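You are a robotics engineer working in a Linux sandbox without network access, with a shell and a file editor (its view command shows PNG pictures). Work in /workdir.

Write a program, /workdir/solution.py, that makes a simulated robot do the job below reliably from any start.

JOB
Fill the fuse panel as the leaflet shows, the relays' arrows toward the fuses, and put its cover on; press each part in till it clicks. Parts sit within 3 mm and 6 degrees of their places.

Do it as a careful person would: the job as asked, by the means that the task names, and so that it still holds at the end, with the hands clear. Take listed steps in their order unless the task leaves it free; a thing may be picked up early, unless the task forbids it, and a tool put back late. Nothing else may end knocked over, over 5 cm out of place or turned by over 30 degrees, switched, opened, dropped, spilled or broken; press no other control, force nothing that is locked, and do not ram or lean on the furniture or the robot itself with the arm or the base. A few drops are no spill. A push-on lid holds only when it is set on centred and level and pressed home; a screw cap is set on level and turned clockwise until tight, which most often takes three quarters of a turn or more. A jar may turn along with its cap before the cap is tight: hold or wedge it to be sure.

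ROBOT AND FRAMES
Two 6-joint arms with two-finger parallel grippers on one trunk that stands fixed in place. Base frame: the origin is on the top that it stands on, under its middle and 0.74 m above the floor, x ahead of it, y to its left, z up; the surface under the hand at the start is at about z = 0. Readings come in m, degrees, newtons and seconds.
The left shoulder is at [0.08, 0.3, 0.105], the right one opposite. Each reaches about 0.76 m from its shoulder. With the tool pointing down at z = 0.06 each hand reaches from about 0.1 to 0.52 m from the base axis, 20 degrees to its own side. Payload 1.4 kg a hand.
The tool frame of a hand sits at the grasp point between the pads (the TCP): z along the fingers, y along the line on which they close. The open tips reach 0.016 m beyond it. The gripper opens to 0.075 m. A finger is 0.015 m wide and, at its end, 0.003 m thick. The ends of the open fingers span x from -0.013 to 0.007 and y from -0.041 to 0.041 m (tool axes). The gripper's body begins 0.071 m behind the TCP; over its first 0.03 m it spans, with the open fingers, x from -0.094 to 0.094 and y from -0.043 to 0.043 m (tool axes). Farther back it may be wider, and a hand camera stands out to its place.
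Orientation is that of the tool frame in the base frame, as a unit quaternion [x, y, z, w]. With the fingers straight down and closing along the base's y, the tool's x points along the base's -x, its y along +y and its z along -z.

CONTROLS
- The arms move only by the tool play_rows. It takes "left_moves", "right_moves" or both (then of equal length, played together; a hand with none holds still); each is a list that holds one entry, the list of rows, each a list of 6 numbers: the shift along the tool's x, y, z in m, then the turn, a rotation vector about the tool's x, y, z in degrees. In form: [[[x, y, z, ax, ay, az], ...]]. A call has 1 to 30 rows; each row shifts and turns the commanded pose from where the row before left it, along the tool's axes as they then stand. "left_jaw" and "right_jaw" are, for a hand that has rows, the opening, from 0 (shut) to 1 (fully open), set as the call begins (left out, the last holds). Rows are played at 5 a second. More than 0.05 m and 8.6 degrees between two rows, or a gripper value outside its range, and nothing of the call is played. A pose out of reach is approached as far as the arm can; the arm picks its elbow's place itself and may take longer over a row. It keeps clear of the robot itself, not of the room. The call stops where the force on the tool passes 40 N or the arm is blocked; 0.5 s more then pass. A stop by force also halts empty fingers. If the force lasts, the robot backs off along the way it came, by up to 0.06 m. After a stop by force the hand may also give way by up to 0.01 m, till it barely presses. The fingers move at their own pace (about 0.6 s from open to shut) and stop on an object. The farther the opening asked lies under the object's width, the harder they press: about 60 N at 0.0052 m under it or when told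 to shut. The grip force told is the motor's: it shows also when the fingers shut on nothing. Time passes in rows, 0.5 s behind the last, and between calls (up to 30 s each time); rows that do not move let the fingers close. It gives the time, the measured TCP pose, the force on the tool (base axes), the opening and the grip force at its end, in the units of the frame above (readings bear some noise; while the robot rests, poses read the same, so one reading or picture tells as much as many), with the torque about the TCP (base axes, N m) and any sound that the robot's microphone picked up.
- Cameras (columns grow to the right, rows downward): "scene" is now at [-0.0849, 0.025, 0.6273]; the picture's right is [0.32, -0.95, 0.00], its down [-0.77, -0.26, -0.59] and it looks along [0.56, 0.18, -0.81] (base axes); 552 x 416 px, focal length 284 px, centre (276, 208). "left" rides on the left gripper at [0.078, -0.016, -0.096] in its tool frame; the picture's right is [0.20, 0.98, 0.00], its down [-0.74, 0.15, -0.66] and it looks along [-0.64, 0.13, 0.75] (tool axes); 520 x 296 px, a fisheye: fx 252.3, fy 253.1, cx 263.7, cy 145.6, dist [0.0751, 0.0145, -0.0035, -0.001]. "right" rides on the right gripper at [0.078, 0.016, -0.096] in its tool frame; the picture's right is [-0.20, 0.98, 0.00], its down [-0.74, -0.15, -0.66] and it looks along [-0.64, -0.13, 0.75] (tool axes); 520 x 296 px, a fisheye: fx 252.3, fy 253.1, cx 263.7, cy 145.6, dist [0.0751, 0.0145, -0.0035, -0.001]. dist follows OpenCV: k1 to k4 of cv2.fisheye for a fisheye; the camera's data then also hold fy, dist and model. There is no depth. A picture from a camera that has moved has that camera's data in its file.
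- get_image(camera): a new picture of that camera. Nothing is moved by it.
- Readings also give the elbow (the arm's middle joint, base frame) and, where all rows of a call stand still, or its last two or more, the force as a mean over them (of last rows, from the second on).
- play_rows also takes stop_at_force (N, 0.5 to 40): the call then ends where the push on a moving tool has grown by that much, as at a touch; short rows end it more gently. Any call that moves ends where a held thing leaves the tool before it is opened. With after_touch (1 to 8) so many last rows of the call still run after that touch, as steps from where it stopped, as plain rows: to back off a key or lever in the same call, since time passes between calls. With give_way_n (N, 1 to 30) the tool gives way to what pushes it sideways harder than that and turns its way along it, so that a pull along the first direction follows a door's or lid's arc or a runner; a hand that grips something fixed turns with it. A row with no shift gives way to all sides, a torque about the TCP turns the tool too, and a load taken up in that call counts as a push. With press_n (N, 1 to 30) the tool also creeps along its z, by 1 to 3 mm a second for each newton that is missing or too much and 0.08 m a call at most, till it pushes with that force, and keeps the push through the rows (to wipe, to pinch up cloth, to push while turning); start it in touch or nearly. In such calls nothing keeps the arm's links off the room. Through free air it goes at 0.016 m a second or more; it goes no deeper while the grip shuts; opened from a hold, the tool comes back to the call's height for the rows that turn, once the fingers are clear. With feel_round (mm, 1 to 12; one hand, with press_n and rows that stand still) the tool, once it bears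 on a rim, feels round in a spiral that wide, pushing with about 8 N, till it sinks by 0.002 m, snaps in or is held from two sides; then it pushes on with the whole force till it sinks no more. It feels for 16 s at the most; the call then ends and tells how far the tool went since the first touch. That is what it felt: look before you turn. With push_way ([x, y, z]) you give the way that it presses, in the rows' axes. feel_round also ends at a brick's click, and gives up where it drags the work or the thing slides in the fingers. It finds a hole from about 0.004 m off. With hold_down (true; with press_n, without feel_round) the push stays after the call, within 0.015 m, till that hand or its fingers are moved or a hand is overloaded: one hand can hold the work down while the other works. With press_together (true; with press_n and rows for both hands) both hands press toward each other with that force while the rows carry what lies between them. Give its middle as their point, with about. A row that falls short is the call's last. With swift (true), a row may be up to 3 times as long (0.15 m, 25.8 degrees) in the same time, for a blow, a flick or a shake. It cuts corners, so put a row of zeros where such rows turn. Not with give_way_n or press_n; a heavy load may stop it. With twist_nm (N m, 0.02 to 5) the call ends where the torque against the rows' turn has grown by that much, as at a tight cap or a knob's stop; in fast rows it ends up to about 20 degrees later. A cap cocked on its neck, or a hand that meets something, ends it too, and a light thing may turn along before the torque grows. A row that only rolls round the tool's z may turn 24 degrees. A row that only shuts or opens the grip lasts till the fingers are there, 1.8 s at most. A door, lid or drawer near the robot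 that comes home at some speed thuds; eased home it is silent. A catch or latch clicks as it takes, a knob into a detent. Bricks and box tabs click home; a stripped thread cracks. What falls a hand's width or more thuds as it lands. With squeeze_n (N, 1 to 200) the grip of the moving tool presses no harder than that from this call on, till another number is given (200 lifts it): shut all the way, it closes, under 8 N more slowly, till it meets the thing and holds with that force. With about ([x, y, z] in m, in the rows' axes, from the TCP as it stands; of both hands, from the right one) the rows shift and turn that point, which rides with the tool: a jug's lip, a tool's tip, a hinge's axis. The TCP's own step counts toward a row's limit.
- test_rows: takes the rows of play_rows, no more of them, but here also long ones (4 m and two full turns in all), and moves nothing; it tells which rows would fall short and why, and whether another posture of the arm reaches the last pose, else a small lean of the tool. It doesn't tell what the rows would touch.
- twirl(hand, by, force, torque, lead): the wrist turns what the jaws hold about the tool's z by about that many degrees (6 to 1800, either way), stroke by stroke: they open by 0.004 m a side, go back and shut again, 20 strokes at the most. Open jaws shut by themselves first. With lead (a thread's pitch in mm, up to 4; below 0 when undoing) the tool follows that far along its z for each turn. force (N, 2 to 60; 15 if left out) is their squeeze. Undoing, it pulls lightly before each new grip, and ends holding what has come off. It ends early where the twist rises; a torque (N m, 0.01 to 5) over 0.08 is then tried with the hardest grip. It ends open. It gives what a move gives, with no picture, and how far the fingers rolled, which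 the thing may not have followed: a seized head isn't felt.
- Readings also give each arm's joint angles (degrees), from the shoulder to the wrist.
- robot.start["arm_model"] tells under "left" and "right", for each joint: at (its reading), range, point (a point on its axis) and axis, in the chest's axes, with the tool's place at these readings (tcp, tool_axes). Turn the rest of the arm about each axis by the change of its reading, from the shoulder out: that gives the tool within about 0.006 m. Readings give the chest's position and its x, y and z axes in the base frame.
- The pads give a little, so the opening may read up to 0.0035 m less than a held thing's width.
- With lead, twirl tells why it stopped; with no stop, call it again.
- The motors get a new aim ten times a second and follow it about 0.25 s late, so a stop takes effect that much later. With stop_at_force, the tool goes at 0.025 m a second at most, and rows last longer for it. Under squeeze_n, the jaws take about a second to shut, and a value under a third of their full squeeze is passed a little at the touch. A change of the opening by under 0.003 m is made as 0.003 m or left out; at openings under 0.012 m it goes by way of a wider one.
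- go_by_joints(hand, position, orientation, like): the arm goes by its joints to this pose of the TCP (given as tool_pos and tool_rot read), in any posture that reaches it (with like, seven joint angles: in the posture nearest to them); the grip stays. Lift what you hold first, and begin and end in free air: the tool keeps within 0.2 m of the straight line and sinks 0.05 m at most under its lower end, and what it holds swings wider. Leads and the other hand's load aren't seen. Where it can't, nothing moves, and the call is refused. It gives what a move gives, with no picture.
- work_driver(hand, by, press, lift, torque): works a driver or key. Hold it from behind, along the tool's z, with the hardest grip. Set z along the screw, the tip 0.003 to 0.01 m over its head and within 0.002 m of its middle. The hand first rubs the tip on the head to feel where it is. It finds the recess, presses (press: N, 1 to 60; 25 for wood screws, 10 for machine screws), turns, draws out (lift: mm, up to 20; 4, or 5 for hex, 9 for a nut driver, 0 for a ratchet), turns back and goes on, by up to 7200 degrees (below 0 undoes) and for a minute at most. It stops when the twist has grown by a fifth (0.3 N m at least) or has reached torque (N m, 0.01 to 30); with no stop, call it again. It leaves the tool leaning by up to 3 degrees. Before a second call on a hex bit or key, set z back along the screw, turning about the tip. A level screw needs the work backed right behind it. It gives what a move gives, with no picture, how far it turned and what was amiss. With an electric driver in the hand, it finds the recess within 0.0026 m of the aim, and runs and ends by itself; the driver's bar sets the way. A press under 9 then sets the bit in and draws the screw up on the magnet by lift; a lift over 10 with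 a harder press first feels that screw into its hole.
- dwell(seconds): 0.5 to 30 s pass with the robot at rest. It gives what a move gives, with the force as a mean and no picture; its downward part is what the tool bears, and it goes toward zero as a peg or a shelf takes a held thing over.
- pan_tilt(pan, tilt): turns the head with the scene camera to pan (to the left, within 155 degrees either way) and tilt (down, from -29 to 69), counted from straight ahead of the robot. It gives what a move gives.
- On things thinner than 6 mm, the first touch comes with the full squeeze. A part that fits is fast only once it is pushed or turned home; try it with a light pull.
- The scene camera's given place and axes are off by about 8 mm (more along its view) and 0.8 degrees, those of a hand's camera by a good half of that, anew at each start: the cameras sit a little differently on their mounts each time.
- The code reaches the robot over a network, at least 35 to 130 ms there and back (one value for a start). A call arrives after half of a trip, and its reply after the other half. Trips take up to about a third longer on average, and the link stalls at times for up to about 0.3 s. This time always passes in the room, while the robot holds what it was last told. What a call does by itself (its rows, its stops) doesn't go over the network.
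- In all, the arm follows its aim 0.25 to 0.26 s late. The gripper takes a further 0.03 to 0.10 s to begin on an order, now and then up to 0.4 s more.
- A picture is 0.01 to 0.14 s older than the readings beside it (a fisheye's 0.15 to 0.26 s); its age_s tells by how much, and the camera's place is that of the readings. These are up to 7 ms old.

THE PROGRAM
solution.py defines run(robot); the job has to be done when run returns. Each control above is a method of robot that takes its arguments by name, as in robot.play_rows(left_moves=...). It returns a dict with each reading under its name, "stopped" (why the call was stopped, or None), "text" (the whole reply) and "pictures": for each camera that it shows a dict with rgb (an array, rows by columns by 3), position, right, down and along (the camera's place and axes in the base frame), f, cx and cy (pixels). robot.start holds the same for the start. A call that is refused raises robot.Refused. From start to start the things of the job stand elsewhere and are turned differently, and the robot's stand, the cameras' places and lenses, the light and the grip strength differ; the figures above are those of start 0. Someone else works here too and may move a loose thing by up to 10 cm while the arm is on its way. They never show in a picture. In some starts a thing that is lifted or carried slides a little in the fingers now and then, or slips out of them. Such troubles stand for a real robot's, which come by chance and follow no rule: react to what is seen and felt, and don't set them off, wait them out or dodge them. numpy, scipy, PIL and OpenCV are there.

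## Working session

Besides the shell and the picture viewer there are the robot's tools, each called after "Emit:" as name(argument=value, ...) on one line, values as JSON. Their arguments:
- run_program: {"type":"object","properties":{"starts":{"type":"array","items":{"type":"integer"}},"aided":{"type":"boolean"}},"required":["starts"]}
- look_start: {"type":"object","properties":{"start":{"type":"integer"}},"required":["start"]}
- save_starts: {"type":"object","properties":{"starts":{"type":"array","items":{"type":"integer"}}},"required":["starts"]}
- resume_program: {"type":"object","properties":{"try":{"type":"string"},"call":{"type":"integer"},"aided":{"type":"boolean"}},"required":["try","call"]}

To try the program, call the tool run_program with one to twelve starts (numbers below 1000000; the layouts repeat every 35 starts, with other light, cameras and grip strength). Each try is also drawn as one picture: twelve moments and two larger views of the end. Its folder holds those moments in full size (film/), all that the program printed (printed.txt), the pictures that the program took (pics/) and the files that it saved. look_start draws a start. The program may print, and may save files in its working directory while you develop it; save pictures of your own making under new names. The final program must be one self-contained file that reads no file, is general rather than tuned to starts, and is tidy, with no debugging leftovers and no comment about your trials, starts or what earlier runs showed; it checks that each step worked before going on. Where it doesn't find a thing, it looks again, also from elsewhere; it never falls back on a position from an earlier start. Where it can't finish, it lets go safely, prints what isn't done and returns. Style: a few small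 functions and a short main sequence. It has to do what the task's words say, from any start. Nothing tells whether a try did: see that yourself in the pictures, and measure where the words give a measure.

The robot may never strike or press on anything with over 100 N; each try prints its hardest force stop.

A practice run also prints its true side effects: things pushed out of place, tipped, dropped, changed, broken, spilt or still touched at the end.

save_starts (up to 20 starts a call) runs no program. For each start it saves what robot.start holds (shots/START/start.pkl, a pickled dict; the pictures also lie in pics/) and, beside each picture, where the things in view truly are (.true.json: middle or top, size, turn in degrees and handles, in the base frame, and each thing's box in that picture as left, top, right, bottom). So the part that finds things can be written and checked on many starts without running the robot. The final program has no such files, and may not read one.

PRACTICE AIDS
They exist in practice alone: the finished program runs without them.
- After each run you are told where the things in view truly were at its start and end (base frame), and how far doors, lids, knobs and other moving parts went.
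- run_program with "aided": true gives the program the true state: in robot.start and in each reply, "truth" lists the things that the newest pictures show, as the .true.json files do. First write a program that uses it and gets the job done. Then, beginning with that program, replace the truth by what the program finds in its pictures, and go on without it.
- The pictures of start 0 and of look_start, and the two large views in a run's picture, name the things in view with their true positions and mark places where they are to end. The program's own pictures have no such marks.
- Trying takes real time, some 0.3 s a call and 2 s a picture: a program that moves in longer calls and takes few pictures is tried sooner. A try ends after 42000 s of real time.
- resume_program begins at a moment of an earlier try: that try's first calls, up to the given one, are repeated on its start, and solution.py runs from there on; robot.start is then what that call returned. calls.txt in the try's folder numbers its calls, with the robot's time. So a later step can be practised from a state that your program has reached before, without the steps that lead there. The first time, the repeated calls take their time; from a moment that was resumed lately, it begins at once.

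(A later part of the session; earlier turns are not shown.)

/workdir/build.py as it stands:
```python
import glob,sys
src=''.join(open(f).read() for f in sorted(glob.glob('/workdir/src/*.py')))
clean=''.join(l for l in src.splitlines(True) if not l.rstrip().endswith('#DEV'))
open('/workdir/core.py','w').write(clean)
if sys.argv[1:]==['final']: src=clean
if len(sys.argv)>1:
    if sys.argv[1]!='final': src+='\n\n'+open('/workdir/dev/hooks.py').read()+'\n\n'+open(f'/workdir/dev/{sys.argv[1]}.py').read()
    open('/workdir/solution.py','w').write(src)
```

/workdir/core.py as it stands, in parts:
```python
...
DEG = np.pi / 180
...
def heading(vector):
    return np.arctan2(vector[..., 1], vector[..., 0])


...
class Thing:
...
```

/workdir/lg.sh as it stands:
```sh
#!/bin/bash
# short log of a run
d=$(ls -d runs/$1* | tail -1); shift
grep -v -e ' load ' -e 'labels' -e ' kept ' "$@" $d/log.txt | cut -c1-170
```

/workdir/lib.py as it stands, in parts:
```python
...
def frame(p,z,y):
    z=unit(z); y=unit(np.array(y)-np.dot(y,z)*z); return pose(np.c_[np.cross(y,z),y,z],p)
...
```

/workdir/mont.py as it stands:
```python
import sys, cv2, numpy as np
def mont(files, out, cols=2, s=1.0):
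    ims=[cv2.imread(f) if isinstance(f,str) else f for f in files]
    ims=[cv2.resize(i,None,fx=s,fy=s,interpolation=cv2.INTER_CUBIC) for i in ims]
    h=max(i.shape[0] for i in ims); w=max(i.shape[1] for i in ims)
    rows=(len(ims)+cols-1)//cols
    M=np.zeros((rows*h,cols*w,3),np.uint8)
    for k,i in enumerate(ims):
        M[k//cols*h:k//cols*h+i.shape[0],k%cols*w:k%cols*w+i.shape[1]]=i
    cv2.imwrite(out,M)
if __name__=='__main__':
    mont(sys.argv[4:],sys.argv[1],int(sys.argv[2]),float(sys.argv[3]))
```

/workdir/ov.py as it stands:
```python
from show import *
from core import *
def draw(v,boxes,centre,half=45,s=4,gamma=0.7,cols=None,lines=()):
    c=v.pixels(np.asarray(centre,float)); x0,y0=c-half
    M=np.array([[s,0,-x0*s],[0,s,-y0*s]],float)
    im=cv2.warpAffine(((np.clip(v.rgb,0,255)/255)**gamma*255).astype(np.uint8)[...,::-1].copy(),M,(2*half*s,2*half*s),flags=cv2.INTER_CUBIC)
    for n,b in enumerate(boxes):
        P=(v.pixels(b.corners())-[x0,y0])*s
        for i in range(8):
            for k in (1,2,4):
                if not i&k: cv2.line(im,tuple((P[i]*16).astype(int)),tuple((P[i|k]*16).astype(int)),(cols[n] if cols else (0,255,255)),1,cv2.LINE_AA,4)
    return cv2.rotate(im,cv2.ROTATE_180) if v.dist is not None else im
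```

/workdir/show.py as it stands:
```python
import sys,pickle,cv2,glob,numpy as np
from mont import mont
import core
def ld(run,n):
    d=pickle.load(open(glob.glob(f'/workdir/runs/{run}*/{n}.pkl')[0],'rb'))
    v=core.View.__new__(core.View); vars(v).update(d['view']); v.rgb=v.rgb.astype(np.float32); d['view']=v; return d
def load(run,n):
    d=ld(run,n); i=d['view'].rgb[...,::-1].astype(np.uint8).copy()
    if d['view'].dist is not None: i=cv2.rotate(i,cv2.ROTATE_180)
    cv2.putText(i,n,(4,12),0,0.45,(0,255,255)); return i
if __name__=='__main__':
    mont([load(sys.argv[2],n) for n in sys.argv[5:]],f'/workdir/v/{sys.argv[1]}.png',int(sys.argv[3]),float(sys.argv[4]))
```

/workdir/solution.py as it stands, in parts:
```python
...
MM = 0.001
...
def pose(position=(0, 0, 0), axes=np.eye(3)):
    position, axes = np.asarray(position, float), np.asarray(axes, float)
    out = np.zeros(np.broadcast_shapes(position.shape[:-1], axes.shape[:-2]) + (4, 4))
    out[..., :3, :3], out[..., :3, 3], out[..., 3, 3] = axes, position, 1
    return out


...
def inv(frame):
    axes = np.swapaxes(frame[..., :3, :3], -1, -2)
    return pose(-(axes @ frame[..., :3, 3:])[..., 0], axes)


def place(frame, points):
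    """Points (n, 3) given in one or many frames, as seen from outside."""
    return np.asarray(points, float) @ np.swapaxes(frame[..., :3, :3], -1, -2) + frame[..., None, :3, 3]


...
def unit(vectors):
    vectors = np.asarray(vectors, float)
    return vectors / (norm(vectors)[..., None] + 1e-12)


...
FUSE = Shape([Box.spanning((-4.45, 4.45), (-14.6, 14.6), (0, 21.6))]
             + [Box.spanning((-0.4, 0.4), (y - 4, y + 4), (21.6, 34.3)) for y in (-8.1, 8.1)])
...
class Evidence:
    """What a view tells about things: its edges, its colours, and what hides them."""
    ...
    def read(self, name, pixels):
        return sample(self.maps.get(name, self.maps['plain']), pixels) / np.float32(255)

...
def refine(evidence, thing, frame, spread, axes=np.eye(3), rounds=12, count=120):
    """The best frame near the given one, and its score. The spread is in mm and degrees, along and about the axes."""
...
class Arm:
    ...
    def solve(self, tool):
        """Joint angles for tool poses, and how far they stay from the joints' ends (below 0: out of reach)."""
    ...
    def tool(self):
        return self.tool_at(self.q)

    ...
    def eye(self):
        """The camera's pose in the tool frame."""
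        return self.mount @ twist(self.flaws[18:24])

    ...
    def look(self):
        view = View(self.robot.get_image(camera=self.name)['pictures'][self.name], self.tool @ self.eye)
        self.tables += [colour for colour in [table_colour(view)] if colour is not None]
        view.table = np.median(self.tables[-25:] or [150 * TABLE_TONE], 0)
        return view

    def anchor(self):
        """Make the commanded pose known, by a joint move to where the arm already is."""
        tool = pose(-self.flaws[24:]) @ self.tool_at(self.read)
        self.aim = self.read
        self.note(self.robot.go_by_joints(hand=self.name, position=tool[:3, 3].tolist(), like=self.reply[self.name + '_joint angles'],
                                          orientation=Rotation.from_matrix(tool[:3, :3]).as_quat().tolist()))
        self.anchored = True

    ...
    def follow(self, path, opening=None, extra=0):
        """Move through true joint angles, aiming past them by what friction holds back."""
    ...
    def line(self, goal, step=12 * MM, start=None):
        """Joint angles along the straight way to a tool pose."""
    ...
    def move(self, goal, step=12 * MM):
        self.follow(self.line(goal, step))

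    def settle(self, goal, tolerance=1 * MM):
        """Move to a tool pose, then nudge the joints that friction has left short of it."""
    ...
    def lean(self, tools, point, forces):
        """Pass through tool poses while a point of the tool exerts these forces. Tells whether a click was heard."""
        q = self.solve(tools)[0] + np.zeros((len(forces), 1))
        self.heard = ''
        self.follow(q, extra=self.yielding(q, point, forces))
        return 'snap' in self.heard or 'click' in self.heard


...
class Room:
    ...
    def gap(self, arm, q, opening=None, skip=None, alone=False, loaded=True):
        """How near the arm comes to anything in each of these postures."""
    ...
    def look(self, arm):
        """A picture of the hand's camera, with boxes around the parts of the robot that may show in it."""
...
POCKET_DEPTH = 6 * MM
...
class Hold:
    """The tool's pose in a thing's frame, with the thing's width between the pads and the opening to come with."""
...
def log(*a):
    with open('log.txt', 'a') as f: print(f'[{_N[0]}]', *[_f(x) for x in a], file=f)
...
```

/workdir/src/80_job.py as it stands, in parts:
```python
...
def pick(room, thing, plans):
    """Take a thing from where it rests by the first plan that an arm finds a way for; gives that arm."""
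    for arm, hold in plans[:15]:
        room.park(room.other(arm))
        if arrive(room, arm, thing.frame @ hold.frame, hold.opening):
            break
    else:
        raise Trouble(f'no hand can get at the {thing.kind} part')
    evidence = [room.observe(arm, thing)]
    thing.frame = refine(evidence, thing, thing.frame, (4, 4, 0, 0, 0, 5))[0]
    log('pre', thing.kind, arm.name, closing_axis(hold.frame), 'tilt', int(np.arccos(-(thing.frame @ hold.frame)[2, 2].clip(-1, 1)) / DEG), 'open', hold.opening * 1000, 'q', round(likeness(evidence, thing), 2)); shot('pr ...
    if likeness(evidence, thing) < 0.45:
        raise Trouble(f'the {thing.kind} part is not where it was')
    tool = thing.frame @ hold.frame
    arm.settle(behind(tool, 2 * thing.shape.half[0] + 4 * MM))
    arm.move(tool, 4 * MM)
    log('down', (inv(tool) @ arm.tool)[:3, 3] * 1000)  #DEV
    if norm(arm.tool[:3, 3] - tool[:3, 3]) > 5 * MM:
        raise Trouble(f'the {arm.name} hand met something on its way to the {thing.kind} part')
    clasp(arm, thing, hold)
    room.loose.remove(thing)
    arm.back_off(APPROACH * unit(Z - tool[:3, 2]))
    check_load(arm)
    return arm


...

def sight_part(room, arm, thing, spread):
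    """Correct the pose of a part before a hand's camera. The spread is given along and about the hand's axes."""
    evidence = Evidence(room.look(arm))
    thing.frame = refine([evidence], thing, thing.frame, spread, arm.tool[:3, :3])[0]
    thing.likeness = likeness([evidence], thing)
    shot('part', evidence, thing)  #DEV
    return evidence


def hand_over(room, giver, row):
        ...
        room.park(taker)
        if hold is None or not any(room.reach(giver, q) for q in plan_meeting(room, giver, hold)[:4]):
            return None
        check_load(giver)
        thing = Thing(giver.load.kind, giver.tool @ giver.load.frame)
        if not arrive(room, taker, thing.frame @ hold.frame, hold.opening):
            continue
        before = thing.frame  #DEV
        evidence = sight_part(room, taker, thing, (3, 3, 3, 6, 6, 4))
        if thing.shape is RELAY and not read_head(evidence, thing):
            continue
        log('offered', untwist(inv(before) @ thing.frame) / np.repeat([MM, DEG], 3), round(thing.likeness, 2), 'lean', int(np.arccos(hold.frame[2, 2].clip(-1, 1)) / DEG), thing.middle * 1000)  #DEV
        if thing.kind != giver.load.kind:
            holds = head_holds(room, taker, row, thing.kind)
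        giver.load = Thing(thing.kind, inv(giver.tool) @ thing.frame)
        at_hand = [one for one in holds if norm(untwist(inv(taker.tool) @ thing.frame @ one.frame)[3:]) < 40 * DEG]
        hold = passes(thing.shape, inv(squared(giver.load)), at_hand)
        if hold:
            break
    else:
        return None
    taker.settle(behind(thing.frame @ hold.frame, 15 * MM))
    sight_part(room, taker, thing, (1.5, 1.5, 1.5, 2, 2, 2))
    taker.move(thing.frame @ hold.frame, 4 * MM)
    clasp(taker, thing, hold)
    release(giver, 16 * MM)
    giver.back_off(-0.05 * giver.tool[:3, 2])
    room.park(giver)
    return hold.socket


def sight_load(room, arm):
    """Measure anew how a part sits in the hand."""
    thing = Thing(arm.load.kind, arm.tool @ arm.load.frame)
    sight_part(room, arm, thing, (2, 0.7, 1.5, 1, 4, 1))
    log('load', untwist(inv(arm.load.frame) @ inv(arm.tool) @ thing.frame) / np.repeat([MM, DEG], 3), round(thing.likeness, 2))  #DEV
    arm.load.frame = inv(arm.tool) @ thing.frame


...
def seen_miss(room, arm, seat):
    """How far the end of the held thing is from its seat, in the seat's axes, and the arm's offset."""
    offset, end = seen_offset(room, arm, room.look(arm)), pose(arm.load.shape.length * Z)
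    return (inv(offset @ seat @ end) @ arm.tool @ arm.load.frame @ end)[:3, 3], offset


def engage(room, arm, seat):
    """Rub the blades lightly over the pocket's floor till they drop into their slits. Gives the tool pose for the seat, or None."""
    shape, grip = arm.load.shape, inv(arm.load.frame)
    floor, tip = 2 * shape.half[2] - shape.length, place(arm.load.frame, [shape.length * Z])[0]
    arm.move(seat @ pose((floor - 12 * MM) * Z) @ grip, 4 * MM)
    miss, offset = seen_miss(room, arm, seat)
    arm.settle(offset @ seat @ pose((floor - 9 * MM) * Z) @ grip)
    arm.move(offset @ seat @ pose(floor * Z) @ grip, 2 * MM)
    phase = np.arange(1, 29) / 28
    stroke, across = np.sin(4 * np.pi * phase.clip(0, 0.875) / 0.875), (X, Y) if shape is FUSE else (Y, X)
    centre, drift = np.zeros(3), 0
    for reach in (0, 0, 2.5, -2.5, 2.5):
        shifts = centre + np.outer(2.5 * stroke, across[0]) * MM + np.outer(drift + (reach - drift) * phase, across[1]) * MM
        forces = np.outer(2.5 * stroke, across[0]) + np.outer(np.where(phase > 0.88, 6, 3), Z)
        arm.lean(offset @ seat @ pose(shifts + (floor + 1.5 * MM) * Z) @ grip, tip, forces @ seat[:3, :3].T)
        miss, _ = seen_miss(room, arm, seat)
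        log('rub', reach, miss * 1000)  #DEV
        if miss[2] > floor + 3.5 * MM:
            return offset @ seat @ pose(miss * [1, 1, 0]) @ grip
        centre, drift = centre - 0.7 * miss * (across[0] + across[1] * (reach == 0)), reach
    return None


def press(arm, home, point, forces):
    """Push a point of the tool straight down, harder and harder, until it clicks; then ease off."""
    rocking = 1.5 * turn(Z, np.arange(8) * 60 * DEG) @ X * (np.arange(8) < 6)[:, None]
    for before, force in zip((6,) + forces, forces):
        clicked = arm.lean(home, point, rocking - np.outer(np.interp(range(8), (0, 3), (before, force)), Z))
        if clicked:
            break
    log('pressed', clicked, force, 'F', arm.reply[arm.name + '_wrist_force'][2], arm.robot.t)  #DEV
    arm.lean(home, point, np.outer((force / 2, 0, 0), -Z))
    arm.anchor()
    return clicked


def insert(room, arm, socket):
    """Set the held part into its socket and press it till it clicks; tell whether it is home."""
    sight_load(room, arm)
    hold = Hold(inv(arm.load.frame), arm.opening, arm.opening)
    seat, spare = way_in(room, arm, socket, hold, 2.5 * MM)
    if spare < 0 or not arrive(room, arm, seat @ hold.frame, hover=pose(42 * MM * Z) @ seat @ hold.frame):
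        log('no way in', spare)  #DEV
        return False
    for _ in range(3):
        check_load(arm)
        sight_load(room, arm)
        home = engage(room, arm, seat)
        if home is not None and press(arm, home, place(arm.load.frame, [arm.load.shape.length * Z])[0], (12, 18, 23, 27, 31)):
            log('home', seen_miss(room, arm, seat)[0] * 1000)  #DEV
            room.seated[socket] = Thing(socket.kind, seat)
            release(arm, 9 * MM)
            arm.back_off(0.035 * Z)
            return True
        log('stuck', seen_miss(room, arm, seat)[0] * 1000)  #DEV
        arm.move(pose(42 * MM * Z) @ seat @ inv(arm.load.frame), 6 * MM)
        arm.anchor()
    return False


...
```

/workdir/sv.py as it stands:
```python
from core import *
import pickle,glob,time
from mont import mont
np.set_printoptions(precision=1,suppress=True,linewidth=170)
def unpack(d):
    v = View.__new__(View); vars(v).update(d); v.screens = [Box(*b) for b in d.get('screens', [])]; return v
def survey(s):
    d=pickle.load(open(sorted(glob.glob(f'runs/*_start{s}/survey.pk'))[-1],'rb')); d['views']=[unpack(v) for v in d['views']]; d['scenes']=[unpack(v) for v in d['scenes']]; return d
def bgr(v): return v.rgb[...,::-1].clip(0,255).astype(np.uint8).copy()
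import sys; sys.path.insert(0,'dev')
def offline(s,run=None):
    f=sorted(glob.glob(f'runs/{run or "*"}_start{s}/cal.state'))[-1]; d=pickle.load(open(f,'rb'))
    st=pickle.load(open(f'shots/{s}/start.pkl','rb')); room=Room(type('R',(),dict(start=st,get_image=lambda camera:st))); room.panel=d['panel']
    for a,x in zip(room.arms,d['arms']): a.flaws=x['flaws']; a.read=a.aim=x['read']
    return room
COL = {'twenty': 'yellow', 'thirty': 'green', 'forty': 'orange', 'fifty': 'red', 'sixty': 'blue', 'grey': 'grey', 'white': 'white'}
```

```bash
cd /workdir; ./lg.sh 033 -e 'heard: snap' -e ' down '
```

```text
[6] inspected red [473.3 149.2 4.5] [-1.0 0.0 0.0] 1.0 2238.9
[11] pre red left 1 tilt 14 open 45.2 q 1.0
[24] offered [0.1 -0.3 -2.8 -2.6 0.0 1.3] 1.05 lean 19 [259.1 76.7 96.1]
[36] insert right 5 axis 0
[49] rub 0 [-2.6 4.1 -9.0]
[50] pressed True 12 F 10.1 2303.1
[53] home [-2.0 4.6 -4.0]
[55] === seated 10 cpu 6
[62] inspected yellow [456.0 203.5 4.5] [-1.0 0.0 0.0] 1.12 2320.0
[67] pre yellow left 1 tilt 0 open 45.2 q 1.29
[80] refused
[88] offered [1.5 -2.0 -2.4 0.9 1.8 1.1] 1.31 lean 10 [209.2 -83.7 87.0]
[100] insert right 7 axis 0
[113] rub 0 [0.7 -0.3 -10.2]
[115] rub 0 [0.7 -0.5 -10.2]
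[117] rub 2.5 [0.6 -0.6 -10.1]
[119] rub -2.5 [0.5 -0.7 -9.7]
[121] rub 2.5 [0.5 -0.8 -9.6]
[122] stuck [0.5 -0.8 -9.6]
[135] rub 0 [0.3 -0.9 -10.6]
[137] rub 0 [0.3 -1.1 -10.7]
[139] rub 2.5 [0.3 -1.3 -10.6]
[141] rub -2.5 [0.3 -1.3 -10.3]
[143] rub 2.5 [0.3 -1.4 -10.4]
[144] stuck [0.3 -1.4 -10.4]
[157] rub 0 [0.3 -1.6 -10.8]
[159] rub 0 [0.3 -1.8 -11.0]
[161] rub 2.5 [0.4 -1.9 -11.0]
[163] rub -2.5 [0.4 -2.0 -10.7]
[165] rub 2.5 [0.4 -2.1 -10.9]
[166] stuck [0.4 -2.1 -10.9]
[170] refused
[187] laid [154.7 -74.0 24.4]
[193] inspected yellow [155.5 -73.5 4.5] [-1.0 0.0 0.0] 1.28 2573.6
[198] pre yellow right 1 tilt 0 open 45.2 q 1.23
[215] offered [-0.8 1.2 -2.6 0.6 3.3 -0.2] 1.29 lean 10 [224.8 65.8 121.4]
[227] insert left 7 axis 0
[243] rub 0 [-0.0 -0.4 -18.1]
[245] rub 0 [0.0 -0.3 -18.0]
[247] rub 2.5 [1.1 -0.1 -17.8]
[249] rub -2.5 [1.2 0.0 -18.0]
[251] rub 2.5 [1.3 0.0 -17.8]
[252] stuck [1.3 0.0 -17.8]
[261] rub 0 [0.2 0.4 -17.8]
[263] rub 0 [0.2 0.5 -17.8]
[265] rub 2.5 [0.2 0.5 -17.8]
[267] rub -2.5 [0.2 0.5 -17.9]
[269] rub 2.5 [0.4 0.5 -17.7]
[270] stuck [0.4 0.5 -17.7]
[282] rub 0 [0.2 -0.0 -17.6]
[284] rub 0 [0.2 -0.0 -17.5]
[286] rub 2.5 [0.2 0.0 -17.4]
[288] rub -2.5 [2.2 0.6 -17.6]
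[290] rub 2.5 [2.3 0.7 -17.2]
[291] stuck [2.3 0.7 -17.2]
[298] laid [161.6 -108.2 24.5]
[308] inspected yellow [159.0 -108.0 4.5] [-1.0 0.0 0.0] 1.26 2791.5
[313] pre yellow right 1 tilt 14 open 45.2 q 1.13
[328] offered [-0.4 2.0 -2.0 -2.2 -2.5 -1.8] 1.22 lean 10 [103.1 -41.7 104.8]
[339] insert left 7 axis 0
[351] LEAN left 3 [0.6 -0.9 -1.1 -2.7 0.7 0.6] [-44.9 26.6 -10.3 -22.2 7.1 45.8]
[352] LEAN left 3 [0.6 -1.1 -0.9 -3.2 1.1 0.6] [-44.7 26.7 -10.7 -22.0 6.7 45.8]
[353] LEAN left 5 [0.4 1.2 1.9 -2.7 0.9 0.4] [-44.8 26.8 -9.8 -22.6 6.9 46.0]
[355] rub 0 [-1.0 4.4 -18.7]
[357] rub 0 [-0.9 4.4 -18.7]
[359] rub 2.5 [-0.8 4.4 -18.7]
[361] rub -2.5 [0.8 4.3 -18.6]
[363] rub 2.5 [2.1 4.3 -18.5]
[364] stuck [2.1 4.3 -18.5]
[377] rub 0 [0.6 2.6 -11.8]
[379] rub 0 [0.7 2.8 -11.9]
[381] rub 2.5 [0.7 2.8 -11.6]
[383] rub -2.5 [0.7 3.0 -11.9]
[385] rub 2.5 [0.7 3.0 -11.6]
[386] stuck [0.7 3.0 -11.6]
[399] rub 0 [-0.8 1.3 -19.1]
[401] rub 0 [-0.2 1.3 -18.9]
[403] rub 2.5 [-1.0 1.3 -18.8]
[405] rub -2.5 [1.9 1.3 -18.7]
[407] rub 2.5 [-2.1 1.3 -18.7]
[408] stuck [-2.1 1.3 -18.7]
[415] laid [430.2 -178.5 23.0]
[429] inspected yellow [427.1 -181.5 5.9] [-1.0 0.0 0.0] 1.24 3022.6
[434] pre yellow right 1 tilt 0 open 45.2 q 1.14
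[451] offered [4.7 0.9 -0.5 -3.1 3.3 0.0] 1.33 lean 10 [222.3 31.4 128.8]
[464] insert left 7 axis 0
[480] rub 0 [-0.2 1.8 -6.8]
[485] pressed False 31 F 27.7 3114.6
[488] stuck [-0.2 0.9 -0.9]
[501] rub 0 [-0.6 0.2 -6.6]
[504] pressed True 23 F 25.1 3142.2
[507] home [-0.6 0.7 0.9]
[509] === seated 11 cpu 81
[517] inspected orange [240.8 188.2 4.6] [-1.0 0.0 0.0] 1.11 3156.7
[523] pre orange left 1 tilt 0 open 45.2 q 1.16
[540] offered [-1.6 0.2 -4.4 -1.9 -0.5 1.8] 1.23 lean 10 [203.6 106.4 83.1]
[553] insert right 15 axis 0
[569] rub 0 [-0.8 -0.0 -8.1]
[570] pressed True 12 F 16.7 3239.8
[573] home [-0.9 0.3 -2.2]
[575] === seated 12 cpu 88
[582] inspected yellow [428.6 289.7 4.5] [-1.0 0.0 0.0] 1.18 3256.0
[587] pre yellow left 1 tilt 0 open 45.2 q 1.17
[604] offered [1.5 -3.2 1.1 -2.6 5.6 3.1] 1.26 lean 10 [308.2 128.4 92.9]
[617] insert right 14 axis 0
[630] rub 0 [-1.0 0.7 -8.5]
[634] pressed True 27 F 24.4 3337.9
[637] home [-0.8 -0.7 1.0]
[639] === seated 13 cpu 93
[646] inspected blue [471.6 366.9 4.5] [-1.0 0.0 0.0] 1.12 3355.1
[651] pre blue left 1 tilt 0 open 45.2 q 1.17
[667] offered [0.6 0.5 -3.3 -1.7 2.6 0.7] 1.18 lean 10 [270.2 -12.6 115.7]
[680] insert right 12 axis 0
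[692] rub 0 [-0.7 0.6 -9.6]
[694] rub 0 [-0.8 0.9 -9.7]
[696] rub 2.5 [-0.9 0.8 -9.4]
[698] rub -2.5 [-0.9 1.1 -9.7]
[700] rub 2.5 [-0.9 1.1 -9.4]
[701] stuck [-0.9 1.1 -9.4]
[713] rub 0 [-2.4 0.3 -17.0]
[715] rub 0 [-2.5 0.3 -17.0]
[717] rub 2.5 [-2.3 0.3 -17.0]
[719] rub -2.5 [-2.9 0.1 -16.9]
[721] rub 2.5 [-1.8 0.2 -16.9]
[722] stuck [-1.8 0.2 -16.9]
[733] rub 0 [-0.8 1.8 -16.6]
[735] rub 0 [-2.0 1.8 -16.6]
[737] rub 2.5 [-1.9 1.8 -16.6]
[739] rub -2.5 [-2.1 1.7 -16.5]
[741] rub 2.5 [-1.9 1.7 -16.5]
[742] stuck [-1.9 1.7 -16.5]
[749] laid [181.0 -100.4 23.3]
[755] inspected blue [183.5 -99.4 4.5] [-1.0 0.0 0.0] 1.16 3556.1
[760] pre blue right 1 tilt 0 open 45.2 q 1.05
[774] offered [-1.3 2.7 0.5 0.4 -1.6 -1.4] 1.22 lean 10 [202.0 -18.5 139.0]
[787] insert left 12 axis 0
[803] rub 0 [-1.1 0.8 -6.4]
[805] pressed True 18 F 17.5 3630.3
[808] home [-1.0 -0.3 0.2]
[810] === seated 14 cpu 107
[814] inspected yellow [178.6 406.5 4.5] [-1.0 0.0 0.0] 1.33 3641.3
[819] pre yellow left 1 tilt 14 open 45.2 q 1.25
[833] offered [-1.1 -0.2 -3.4 -1.7 -5.3 0.5] 1.22 lean 19 [270.4 100.8 111.2]
[846] insert right 11 axis 0
[862] rub 0 [-3.4 0.2 -20.7]
[864] rub 0 [-2.6 -0.0 -20.5]
[866] rub 2.5 [-0.7 -0.2 -20.3]
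[868] rub -2.5 [0.3 -0.3 -20.5]
[870] rub 2.5 [0.2 -0.3 -20.4]
[871] stuck [0.2 -0.2 -20.4]
[880] rub 0 [-0.1 3.7 -8.6]
[882] pressed True 18 F 18.2 3755.2
[885] home [-0.6 3.8 -3.4]
[887] === seated 15 cpu 112
[894] inspected red [397.8 453.8 4.5] [-1.0 0.0 0.0] 1.08 3772.8
[899] pre red left 1 tilt 14 open 45.2 q 0.93
[915] offered [-0.6 -1.3 -1.6 1.5 -0.8 2.1] 1.24 lean 10 [183.1 50.2 132.0]
[929] insert right 13 axis 0
[945] rub 0 [-0.3 -0.2 -5.4]
[947] pressed True 18 F 16.3 3859.1
[950] home [-0.3 0.4 0.3]
[952] === seated 16 cpu 116
[959] inspected green [545.2 384.5 4.5] [-1.0 0.0 0.0] 1.14 3875.3
[964] pre green left 1 tilt 46 open 45.2 q 0.84
[972] TROUBLE the left hand missed the green part 3896.3
[985] inspected green [561.9 390.2 2.4] [-1.0 0.0 0.0] 0.99 3916.7
[985] TROUBLE no hand can get at the green part 3916.7
[998] inspected green [561.4 390.4 2.0] [-1.0 0.0 0.0] 1.06 3941.6
[998] TROUBLE no hand can get at the green part 3941.6
[1010] inspected green [561.9 390.2 2.9] [-1.0 0.0 0.0] 1.24 3958.9
[1015] pre green left 1 tilt 46 open 36.2 q 0.99
[1023] TROUBLE the left hand missed the green part 3977.8
[1037] inspected green [575.6 395.5 2.5] [-1.0 0.0 0.0] 1.08 3999.7
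[1042] pre green left 1 tilt 46 open 45.2 q 0.97
[1055] laid [162.7 91.2 7.1]
[1069] inspected green [163.3 84.7 6.7] [-1.0 0.0 0.0] 1.16 4047.7
[1074] pre green left 1 tilt 0 open 45.2 q 1.06
[1090] offered [0.6 -0.4 -1.3 -6.2 -0.1 -0.6] 1.18 lean 10 [255.6 51.2 95.0]
[1100] insert right 16 axis 0
[1115] rub 0 [-0.1 0.9 -8.3]
[1119] pressed True 27 F 24.1 4132.3
[1122] home [-0.4 0.6 -1.1]
[1124] === seated 17 cpu 149
[1124] END 17 4137.8 cpu 149
```

```bash
cd /workdir; grep -e ' load ' runs/033_start3/log.txt | cut -c1-50 | sed 's/ load//' | paste - - - | head -14; rm -f v/a.png; python3 - <<'E'
import glob
from mont import mont
fs=sorted(glob.glob('runs/033_start3/s0*_part.jpg')); n=lambda f:int(f.split('/s')[-1][:4])
sel=[f for f in fs if 24<=n(f)<=45 or 88<=n(f)<=110 or 215<=n(f)<=236 or 667<=n(f)<=690 or 833<=n(f)<=855]
mont(sel[:20],'v/a.png',8,0.55) if 0 else mont([__import__('cv2').imread(f)[:300,50:310] for f in sel[:20]],'v/a.png',8,0.75)
E
```

```text
[37] [-1.8 -0.8 0.3 0.6 -0.3 0.8] 1.07	[42] [0.5 -0.3 1.3 3.0 -0.5 -0.8] 1.02	[101] [1.6 0.2 -1.7 -6.3 -1.1 0.1] 1.19
[107] [0.2 -0.6 0.2 -0.1 -0.1 -0.2] 1.19	[125] [0.1 -0.4 -0.3 1.2 -0.2 0.3] 1.21	[147] [0.1 0.1 -0.7 1.2 0.1 -0.1] 1.19
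[228] [0.3 1.0 -0.8 -3.8 0.4 0.1] 1.15	[233] [-0.3 -1.2 -0.7 -6.8 -0.5 -0.3] 1.14	[255] [0.3 -0.2 0.2 0.5 -0.2 0.2] 1.03
[273] [0.2 -0.4 -0.4 -3.3 -0.9 -0.4] 1.09	[340] [1.2 -0.7 -0.4 0.2 -0.8 0.5] 0.93	[345] [0.6 0.8 0.9 -1.2 0.1 -0.1] 1.1
[367] [0.0 0.1 -0.3 6.0 -0.9 0.9] 1.1	[389] [0.3 -0.0 -0.2 -0.9 -0.0 0.8] 1.19	[465] [-0.0 -0.4 -0.2 -2.0 0.2 -0.4] 1.15
[470] [-0.3 -0.1 -0.3 0.3 -0.2 -0.3] 1.12	[491] [-0.3 0.8 -0.0 2.5 -0.2 0.0] 1.12	[554] [-1.8 -0.9 0.0 4.4 1.0 -0.1] 1.07
[559] [-0.0 0.8 -0.1 -0.2 -0.4 -0.5] 1.14	[618] [-1.2 1.0 -0.4 -1.1 0.4 -0.9] 1.06	[623] [-0.4 0.3 -0.0 -1.3 -0.4 -1.4] 1.06
[681] [-1.7 -1.4 0.2 0.9 0.3 -0.1] 1.06	[686] [-0.1 1.3 -0.7 2.8 -0.1 0.4] 1.04	[704] [-0.0 -0.1 -0.5 -3.3 0.5 0.0] 1.09
[725] [-0.1 0.2 0.3 -2.3 0.5 -0.2] 0.99	[788] [-0.3 -1.0 -0.2 -2.1 -0.2 0.6] 1.02	[793] [-0.4 0.5 -0.4 -0.3 -0.6 -1.2] 1.0
[847] [-1.6 -0.7 -0.8 0.2 0.9 0.1] 1.03	[852] [-0.2 1.2 1.0 0.1 0.9 -0.5] 1.12	[874] [-0.0 -0.8 -0.0 1.3 -0.3 -0.3] 1.11
[930] [0.3 1.5 -0.1 2.1 0.2 0.7] 1.12	[935] [0.1 -0.5 -0.1 1.0 -0.3 0.3] 1.08	[1101] [-1.5 -1.8 -1.0 2.2 0.5 -0.2] 1.11
[1106] [0.3 0.9 -1.0 0.7 0.3 0.9] 1.06		
```

View /workdir/v/a.png

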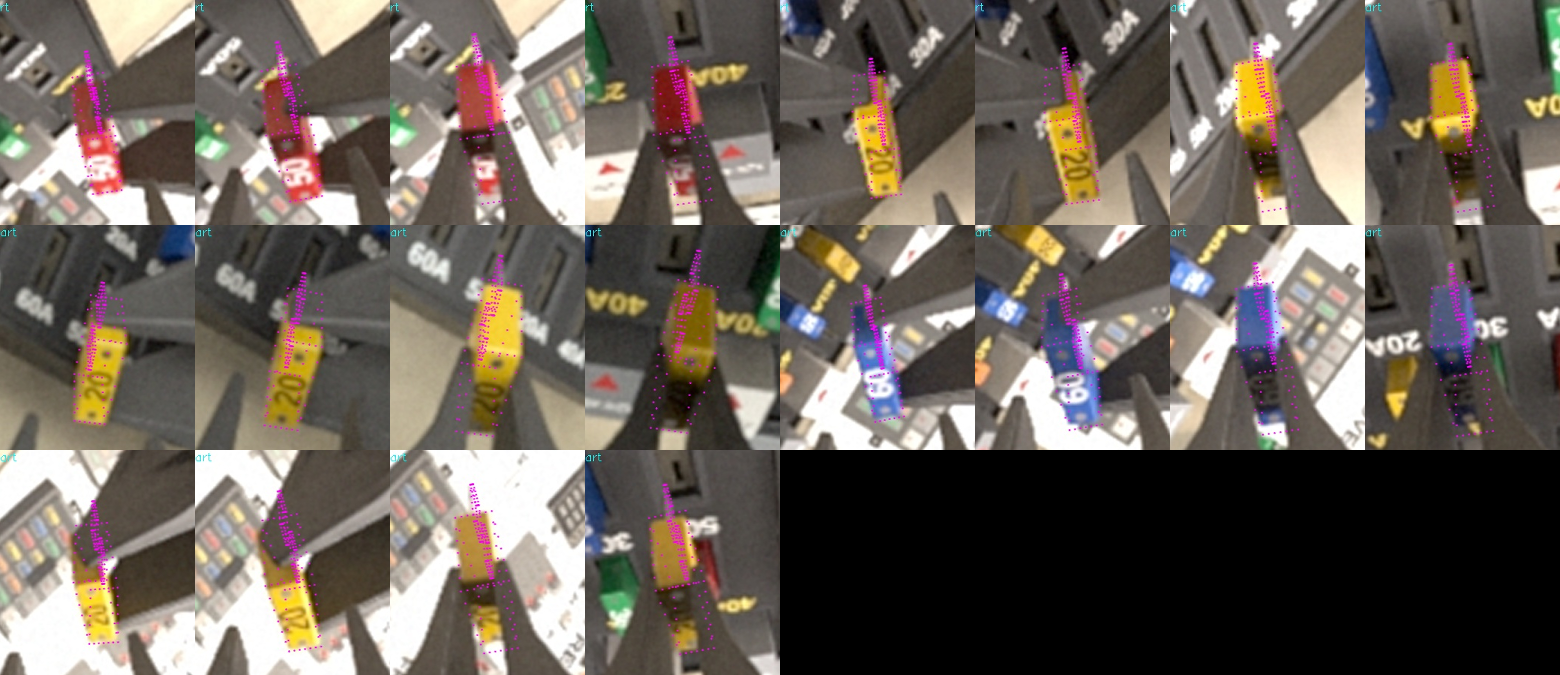

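```bash
cd /workdir; grep -e ' down ' runs/033_start3/log.txt | tr '\n' ' '; rm -f v/a.png; python3 - <<'E'
import glob,cv2
from mont import mont
fs=sorted(glob.glob('runs/033_start3/s0*_pre.jpg')+glob.glob('runs/033_start3/s1*_pre.jpg')); n=lambda f:int(f.split('/s')[-1][:4])
mont([f for f in fs if n(f)>890][:4],'v/a.png',4,0.9)
E
```

```text
[14] down [0.2 0.2 -1.4] [73] down [-0.8 1.0 0.6] [204] down [1.8 -0.5 1.0] [317] down [1.5 1.8 0.6] [440] down [0.2 -1.3 1.2] [529] down [-0.5 -1.9 1.9] [593] down [-0.4 -1.0 -0.1] [657] down [-1.3 2.2 -0.6] [764] down [1.5 -1.5 1.5] [823] down [1.3 -0.8 1.5] [905] down [2.5 -1.0 0.2] [970] down [-1.2 -0.6 -1.1] [1021] down [-1.6 -1.5 -0.7] [1048] down [-0.3 -4.5 0.8] [1080] down [1.1 -0.6 0.7] 
```

View /workdir/v/a.png

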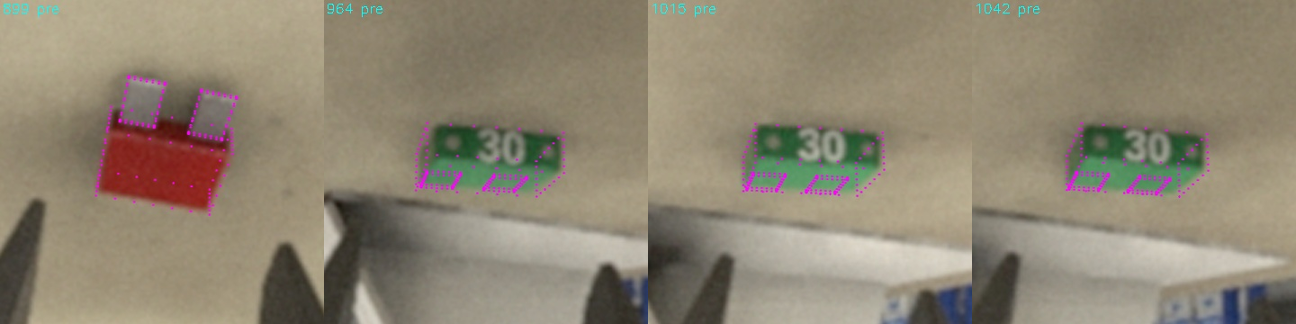

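```bash
cd /workdir; python3 - <<'E'
def sub(f,a,b,n=1):
    s=open(f).read(); assert s.count(a)>=1,(f,a); open(f,'w').write(s.replace(a,b) if n==0 else s.replace(a,b,n))
f='src/80_job.py'
sub(f,"refine(evidence, thing, thing.frame, (4, 4, 0, 0, 0, 5))","refine(evidence, thing, thing.frame, (3, 3, 1, 0, 0, 5))")
sub(f,'''def sight_part(room, arm, thing, spread):
    """Correct the pose of a part before a hand's camera. The spread is given along and about the hand's axes."""
    evidence = Evidence(room.look(arm))
    thing.frame = refine([evidence], thing, thing.frame, spread, arm.tool[:3, :3])[0]
''','''def sight_part(room, arm, holder, thing, shift, pivot):
    """Correct the pose of a held part by a hand's camera. It may have shifted (mm) and pivoted (degrees) between the pads."""
    evidence, across = Evidence(room.look(arm)), 0.4 if arm is holder else 0.8
    thing.frame = refine([evidence], thing, thing.frame, (shift, across, shift, 0.4, pivot, 0.4), holder.tool[:3, :3])[0]
''')
sub(f,"sight_part(room, taker, thing, (3, 3, 3, 6, 6, 4))","sight_part(room, taker, giver, thing, 3, 6)")
sub(f,"sight_part(room, taker, thing, (1.5, 1.5, 1.5, 2, 2, 2))","sight_part(room, taker, giver, thing, 1.2, 2)")
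sub(f,"sight_part(room, arm, thing, (2, 0.7, 1.5, 1, 4, 1))","sight_part(room, arm, arm, thing, 1.2, 1.2)")
s=open(f).read()
a=s.index('def engage('); b=s.index('def press(')
s=s[:a]+'''def along_row(shape):
    """The axes of a part that lie along its row of sockets and across it."""
    return (X, Y) if shape is FUSE else (Y, X)


def gauge(room, arm, seat):
    """Touch the panel beside the pocket with the blades, to learn how far the held part is from the camera. Gives the arm's offset."""
    shape, grip = arm.load.shape, inv(arm.load.frame)
    top, tip = 2 * shape.half[2] - shape.length - POCKET_DEPTH, place(arm.load.frame, [shape.length * Z])[0]
    aside = 10.5 * MM * along_row(shape)[0]
    aside = max((aside, -aside), key=lambda shift: room.gap(arm, arm.solve(seat @ pose([shift + top * Z]) @ grip)[0], loaded=False)[0])
    arm.move(seat @ pose(aside + (top - 8 * MM) * Z) @ grip, 5 * MM)
    arm.lean(seat @ pose(aside + np.outer(top + np.array([-5, -2, 1, 3, 4, 4]) * MM, Z)) @ grip, tip, np.outer([0, 0, 1, 2, 3, 3], -Z))
    miss, offset = seen_miss(room, arm, seat)
    ray = unit(tip - arm.eye[:3, 3])
    shift = np.clip((top - miss[2]) / (ray @ arm.load.frame[:3, 2]), -8 * MM, 8 * MM)
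    log('gauge', miss * 1000, 'shift', shift * 1000)  #DEV
    arm.load.frame = pose(shift * ray) @ arm.load.frame
    return offset


def engage(room, arm, seat):
    """Rub the blades lightly over the pocket's floor till they drop into their slits. Gives the tool pose for the seat, or None."""
    offset = gauge(room, arm, seat)
    shape, grip = arm.load.shape, inv(arm.load.frame)
    floor, tip = 2 * shape.half[2] - shape.length, place(arm.load.frame, [shape.length * Z])[0]
    (along, across), phase = along_row(shape), np.linspace(-0.2, 1.12, 30)
    stroke, drift = np.sin(np.outer((4, 2), np.pi * phase.clip(0, 1)))
    shifts = (np.outer(2.5 * stroke, along) + np.outer(1.2 * drift, across) + np.outer(np.interp(phase, (-0.2, 0), (-7, 1.5)), Z)) * MM
    forces = np.outer(3 * stroke, along) + np.outer(np.interp(phase, (-0.08, 0, 1, 1.05), (0, 2.5, 2.5, 7)), Z)
    for aside in np.array([0, 2, -2, 0.7]) * MM:
        spot = seat @ pose(aside * across + floor * Z)
        arm.move(pose(12 * MM * Z) @ arm.tool @ pose((seen_height(arm, offset, spot)) * 0 * Z), 4 * MM) if False else None
        arm.move(offset @ spot @ pose(-13 * MM * Z) @ grip, 4 * MM)
        arm.anchor()
        offset = seen_miss(room, arm, seat)[1]
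        arm.settle(offset @ spot @ pose(-9 * MM * Z) @ grip)
        arm.lean(offset @ spot @ pose(shifts) @ grip, tip, forces @ seat[:3, :3].T)
        miss = seen_miss(room, arm, seat)[0]
        log('rub', aside * 1000, miss * 1000)  #DEV
        if miss[2] > floor + 3 * MM:
            return offset @ seat @ pose(miss * [0.7, 0.7, 0]) @ grip
    return None


'''+s[b:]
s=s.replace("        arm.move(pose(12 * MM * Z) @ arm.tool @ pose((seen_height(arm, offset, spot)) * 0 * Z), 4 * MM) if False else None\n","")
s=s.replace("        arm.move(offset @ spot @ pose(-13 * MM * Z) @ grip, 4 * MM)\n","        above = offset @ spot @ pose(-13 * MM * Z) @ grip\n        arm.follow(np.r_[arm.line(pose((above - arm.tool)[2, 3] * Z) @ arm.tool, 4 * MM), arm.solve(np.array([above] * 2))[0]])\n")
s=s.replace("(12, 18, 23, 27, 31)","(12, 18, 23, 27, 31, 35)")
s=s.replace('''    sight_load(room, arm)
    hold = Hold(inv(arm.load.frame)''','''    hold = Hold(inv(arm.load.frame)''')
open(f,'w').write(s)
E
python3 build.py d1; grep -c . solution.py
```

```text
1500
```

Emit:
resume_program(try="029_start3", call=1158)

```text
start 3: the program ran to its end; ended at 3082 s after 550 calls; force stops 0; side effects: none; picture: runs/034_start3/film.png
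truly, at the start (base frame, m): fifty amp fuse middle [0.477, 0.153, 0.005], turned 30.0 degrees; thirty amp fuse middle [0.545, 0.377, 0.005], turned -72.0 degrees; twenty amp fuse middle [0.427, 0.284, 0.005], turned -90.0 degrees; sixty amp fuse middle [0.47, 0.373, 0.005], turned 84.0 degrees; forty amp fuse middle [0.234, 0.184, 0.005], turned -134.0 degrees; thirty amp fuse middle [0.367, 0.133, 0.005], turned -170.0 degrees; sixty amp fuse middle [0.184, -0.088, 0.005], turned -21.0 degrees; fifty amp fuse middle [0.391, 0.455, 0.005], turned 164.0 degrees; twenty amp fuse middle [0.455, 0.21, 0.005], turned 88.0 degrees; forty amp fuse middle [0.202, 0.021, 0.005], turned -86.0 degrees; thirty amp fuse middle [0.115, 0.018, 0.005], turned -164.0 degrees; grey relay middle [0.159, -0.207, 0.014], turned -145.0 degrees; white relay middle [0.117, -0.045, 0.014], turned 45.0 degrees; grey relay middle [0.395, -0.384, 0.014], turned -80.0 degrees; grey relay middle [0.439, -0.142, 0.014], turned 155.0 degrees; white relay middle [0.299, -0.462, 0.014], turned -13.0 degrees
truly, at the end (base frame, m): fifty amp fuse middle [0.331, 0.075, 0.039], turned 90.0 degrees; thirty amp fuse middle [0.279, -0.075, 0.038], turned 90.0 degrees; twenty amp fuse middle [0.279, -0.015, 0.038], turned 90.0 degrees; sixty amp fuse middle [0.279, 0.045, 0.038], turned 90.0 degrees; forty amp fuse middle [0.279, -0.045, 0.039], turned 90.0 degrees; thirty amp fuse middle [0.331, 0.045, 0.039], turned -90.0 degrees; twenty amp fuse middle [0.279, 0.075, 0.039], turned 90.0 degrees; sixty amp fuse middle [0.331, -0.015, 0.039], turned 90.0 degrees; fifty amp fuse middle [0.279, 0.015, 0.039], turned -90.0 degrees; twenty amp fuse middle [0.331, 0.015, 0.039], turned -90.0 degrees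; forty amp fuse middle [0.331, -0.045, 0.039], turned 90.0 degrees; thirty amp fuse middle [0.331, -0.075, 0.039], turned 90.0 degrees; grey relay middle [0.382, -0.084, 0.042], turned -89.0 degrees; white relay middle [0.382, -0.042, 0.042], turned -90.0 degrees; grey relay middle [0.383, 0.0, 0.042], turned -92.0 degrees; grey relay middle [0.383, 0.084, 0.042], turned -90.0 degrees
```

```bash
cd /workdir; ./lg.sh 034 -e 'heard: snap' -e ' down ' -e inspected -e ' pre ' -e '==='
```

```text
[25] offered [-0.6 -0.1 -2.7 0.1 -0.1 0.1] 1.11 lean 19 [257.8 78.1 96.2]
[38] insert right 5 axis 0
[46] gauge [-8.6 2.2 -19.7] shift 1.49
[54] rub 0.0 [-0.2 1.0 -5.5]
[56] pressed True 18 F 16.7 2311.8
[59] home [-0.1 0.1 0.4]
[86] refused
[94] offered [0.7 0.0 -0.7 0.0 2.7 0.1] 1.3 lean 10 [210.2 -81.8 88.3]
[107] insert right 7 axis 0
[115] gauge [7.9 -1.3 -19.3] shift 0.83
[125] rub 0.0 [0.3 -1.4 -5.3]
[126] pressed True 12 F 11.7 2427.5
[129] home [0.3 -1.0 0.2]
[161] offered [-1.3 0.7 -0.8 0.0 1.2 -0.0] 1.22 lean 10 [214.2 114.3 89.6]
[174] insert right 14 axis 0
[182] gauge [12.6 2.2 -20.1] shift 1.81
[192] rub 0.0 [0.3 0.7 -6.3]
[197] pressed True 31 F 29.4 2537.4
[200] home [0.3 0.2 0.9]
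[230] offered [-1.1 0.7 -5.3 -0.2 2.7 -0.1] 1.13 lean 10 [236.0 79.4 111.1]
[243] insert right 12 axis 0
[251] gauge [11.2 2.0 -20.9] shift 2.83
[257] rub 0.0 [-0.3 0.4 -5.7]
[259] pressed True 18 F 15.6 2625.7
[262] home [-0.6 0.3 -0.0]
[289] laid [168.9 92.0 7.9]
[315] offered [-2.5 0.6 -2.7 -0.0 1.5 -0.0] 1.13 lean 10 [313.9 50.7 107.2]
[328] insert right 16 axis 0
[336] gauge [12.8 1.1 -19.0] shift 0.42
[343] rub 0.0 [-0.4 1.7 -8.4]
[348] pressed True 31 F 29.9 2767.7
[351] home [-0.6 0.6 1.0]
[385] offered [1.8 0.3 -3.3 -0.1 1.7 0.1] 1.18 lean 10 [306.3 108.7 88.0]
[397] insert right 15 axis 0
[405] gauge [-9.2 1.5 -21.6] shift 3.81
[413] rub 0.0 [0.9 0.3 -8.2]
[414] pressed True 12 F 16.5 2874.0
[417] home [0.4 0.3 -0.0]
[447] offered [-0.5 0.5 -2.1 0.0 -3.1 0.1] 1.23 lean 19 [267.6 124.8 173.0]
[460] insert right 11 axis 0
[468] gauge [-9.0 1.5 -21.1] shift 3.58
[478] rub 0.0 [0.7 0.8 -5.5]
[480] pressed True 18 F 16.4 2971.7
[483] home [0.5 0.2 1.0]
[514] offered [-1.7 -0.7 2.4 0.1 -0.6 0.0] 1.16 lean 10 [172.2 23.5 91.5]
[528] insert right 13 axis 0
[536] gauge [9.3 -1.8 -16.8] shift -2.48
[543] rub 0.0 [-0.1 -0.4 -5.9]
[545] pressed True 18 F 16.1 3076.3
[548] home [-0.1 -0.1 0.1]
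[550] END 17 3081.8 cpu 66
```

```bash
cd /workdir; cat > t27.py <<'E'
from sv import *
import ov
ims=[]
for s in (3,9,19):
    d=survey(s); room=offline(s,'023'); f=pickle.load(open(f'found{s}.pk','rb')); cov=Thing(*f['things'][0][:2])
    cl=[unpack(v) for t,v in d['close'] if 'cover' in t['name']]; print([t for t,v in d['close'] if 'cover' in t['name']][:1], cov.frame[:3,3], heading(cov.frame[:3,0])/DEG)
    ims+=[cv2.rotate(bgr(v),cv2.ROTATE_180) for v in cl[:2]]
mont(ims,'v/a.png',2,1.45)
E
rm -f v/a.png; python3 t27.py
```

```text
[] [ 0.6 -0.3  0.1] 179.70454511994777
[] [ 0.5 -0.5  0.1] 152.717136207784
[] [ 0.5 -0.5  0.1] -129.39082516452117Traceback (most recent call last):
  File "/workdir/t27.py", line 8, in <module>
    mont(ims,'v/a.png',2,1.45)
    ~~~~^^^^^^^^^^^^^^^^^^^^^^
  File "/workdir/mont.py", line 5, in mont
    h=max(i.shape[0] for i in ims); w=max(i.shape[1] for i in ims)
ValueError: max() iterable argument is empty
```

View /workdir/v/a.png

```text
The path /workdir/v/a.png does not exist. Please provide a valid path.
```

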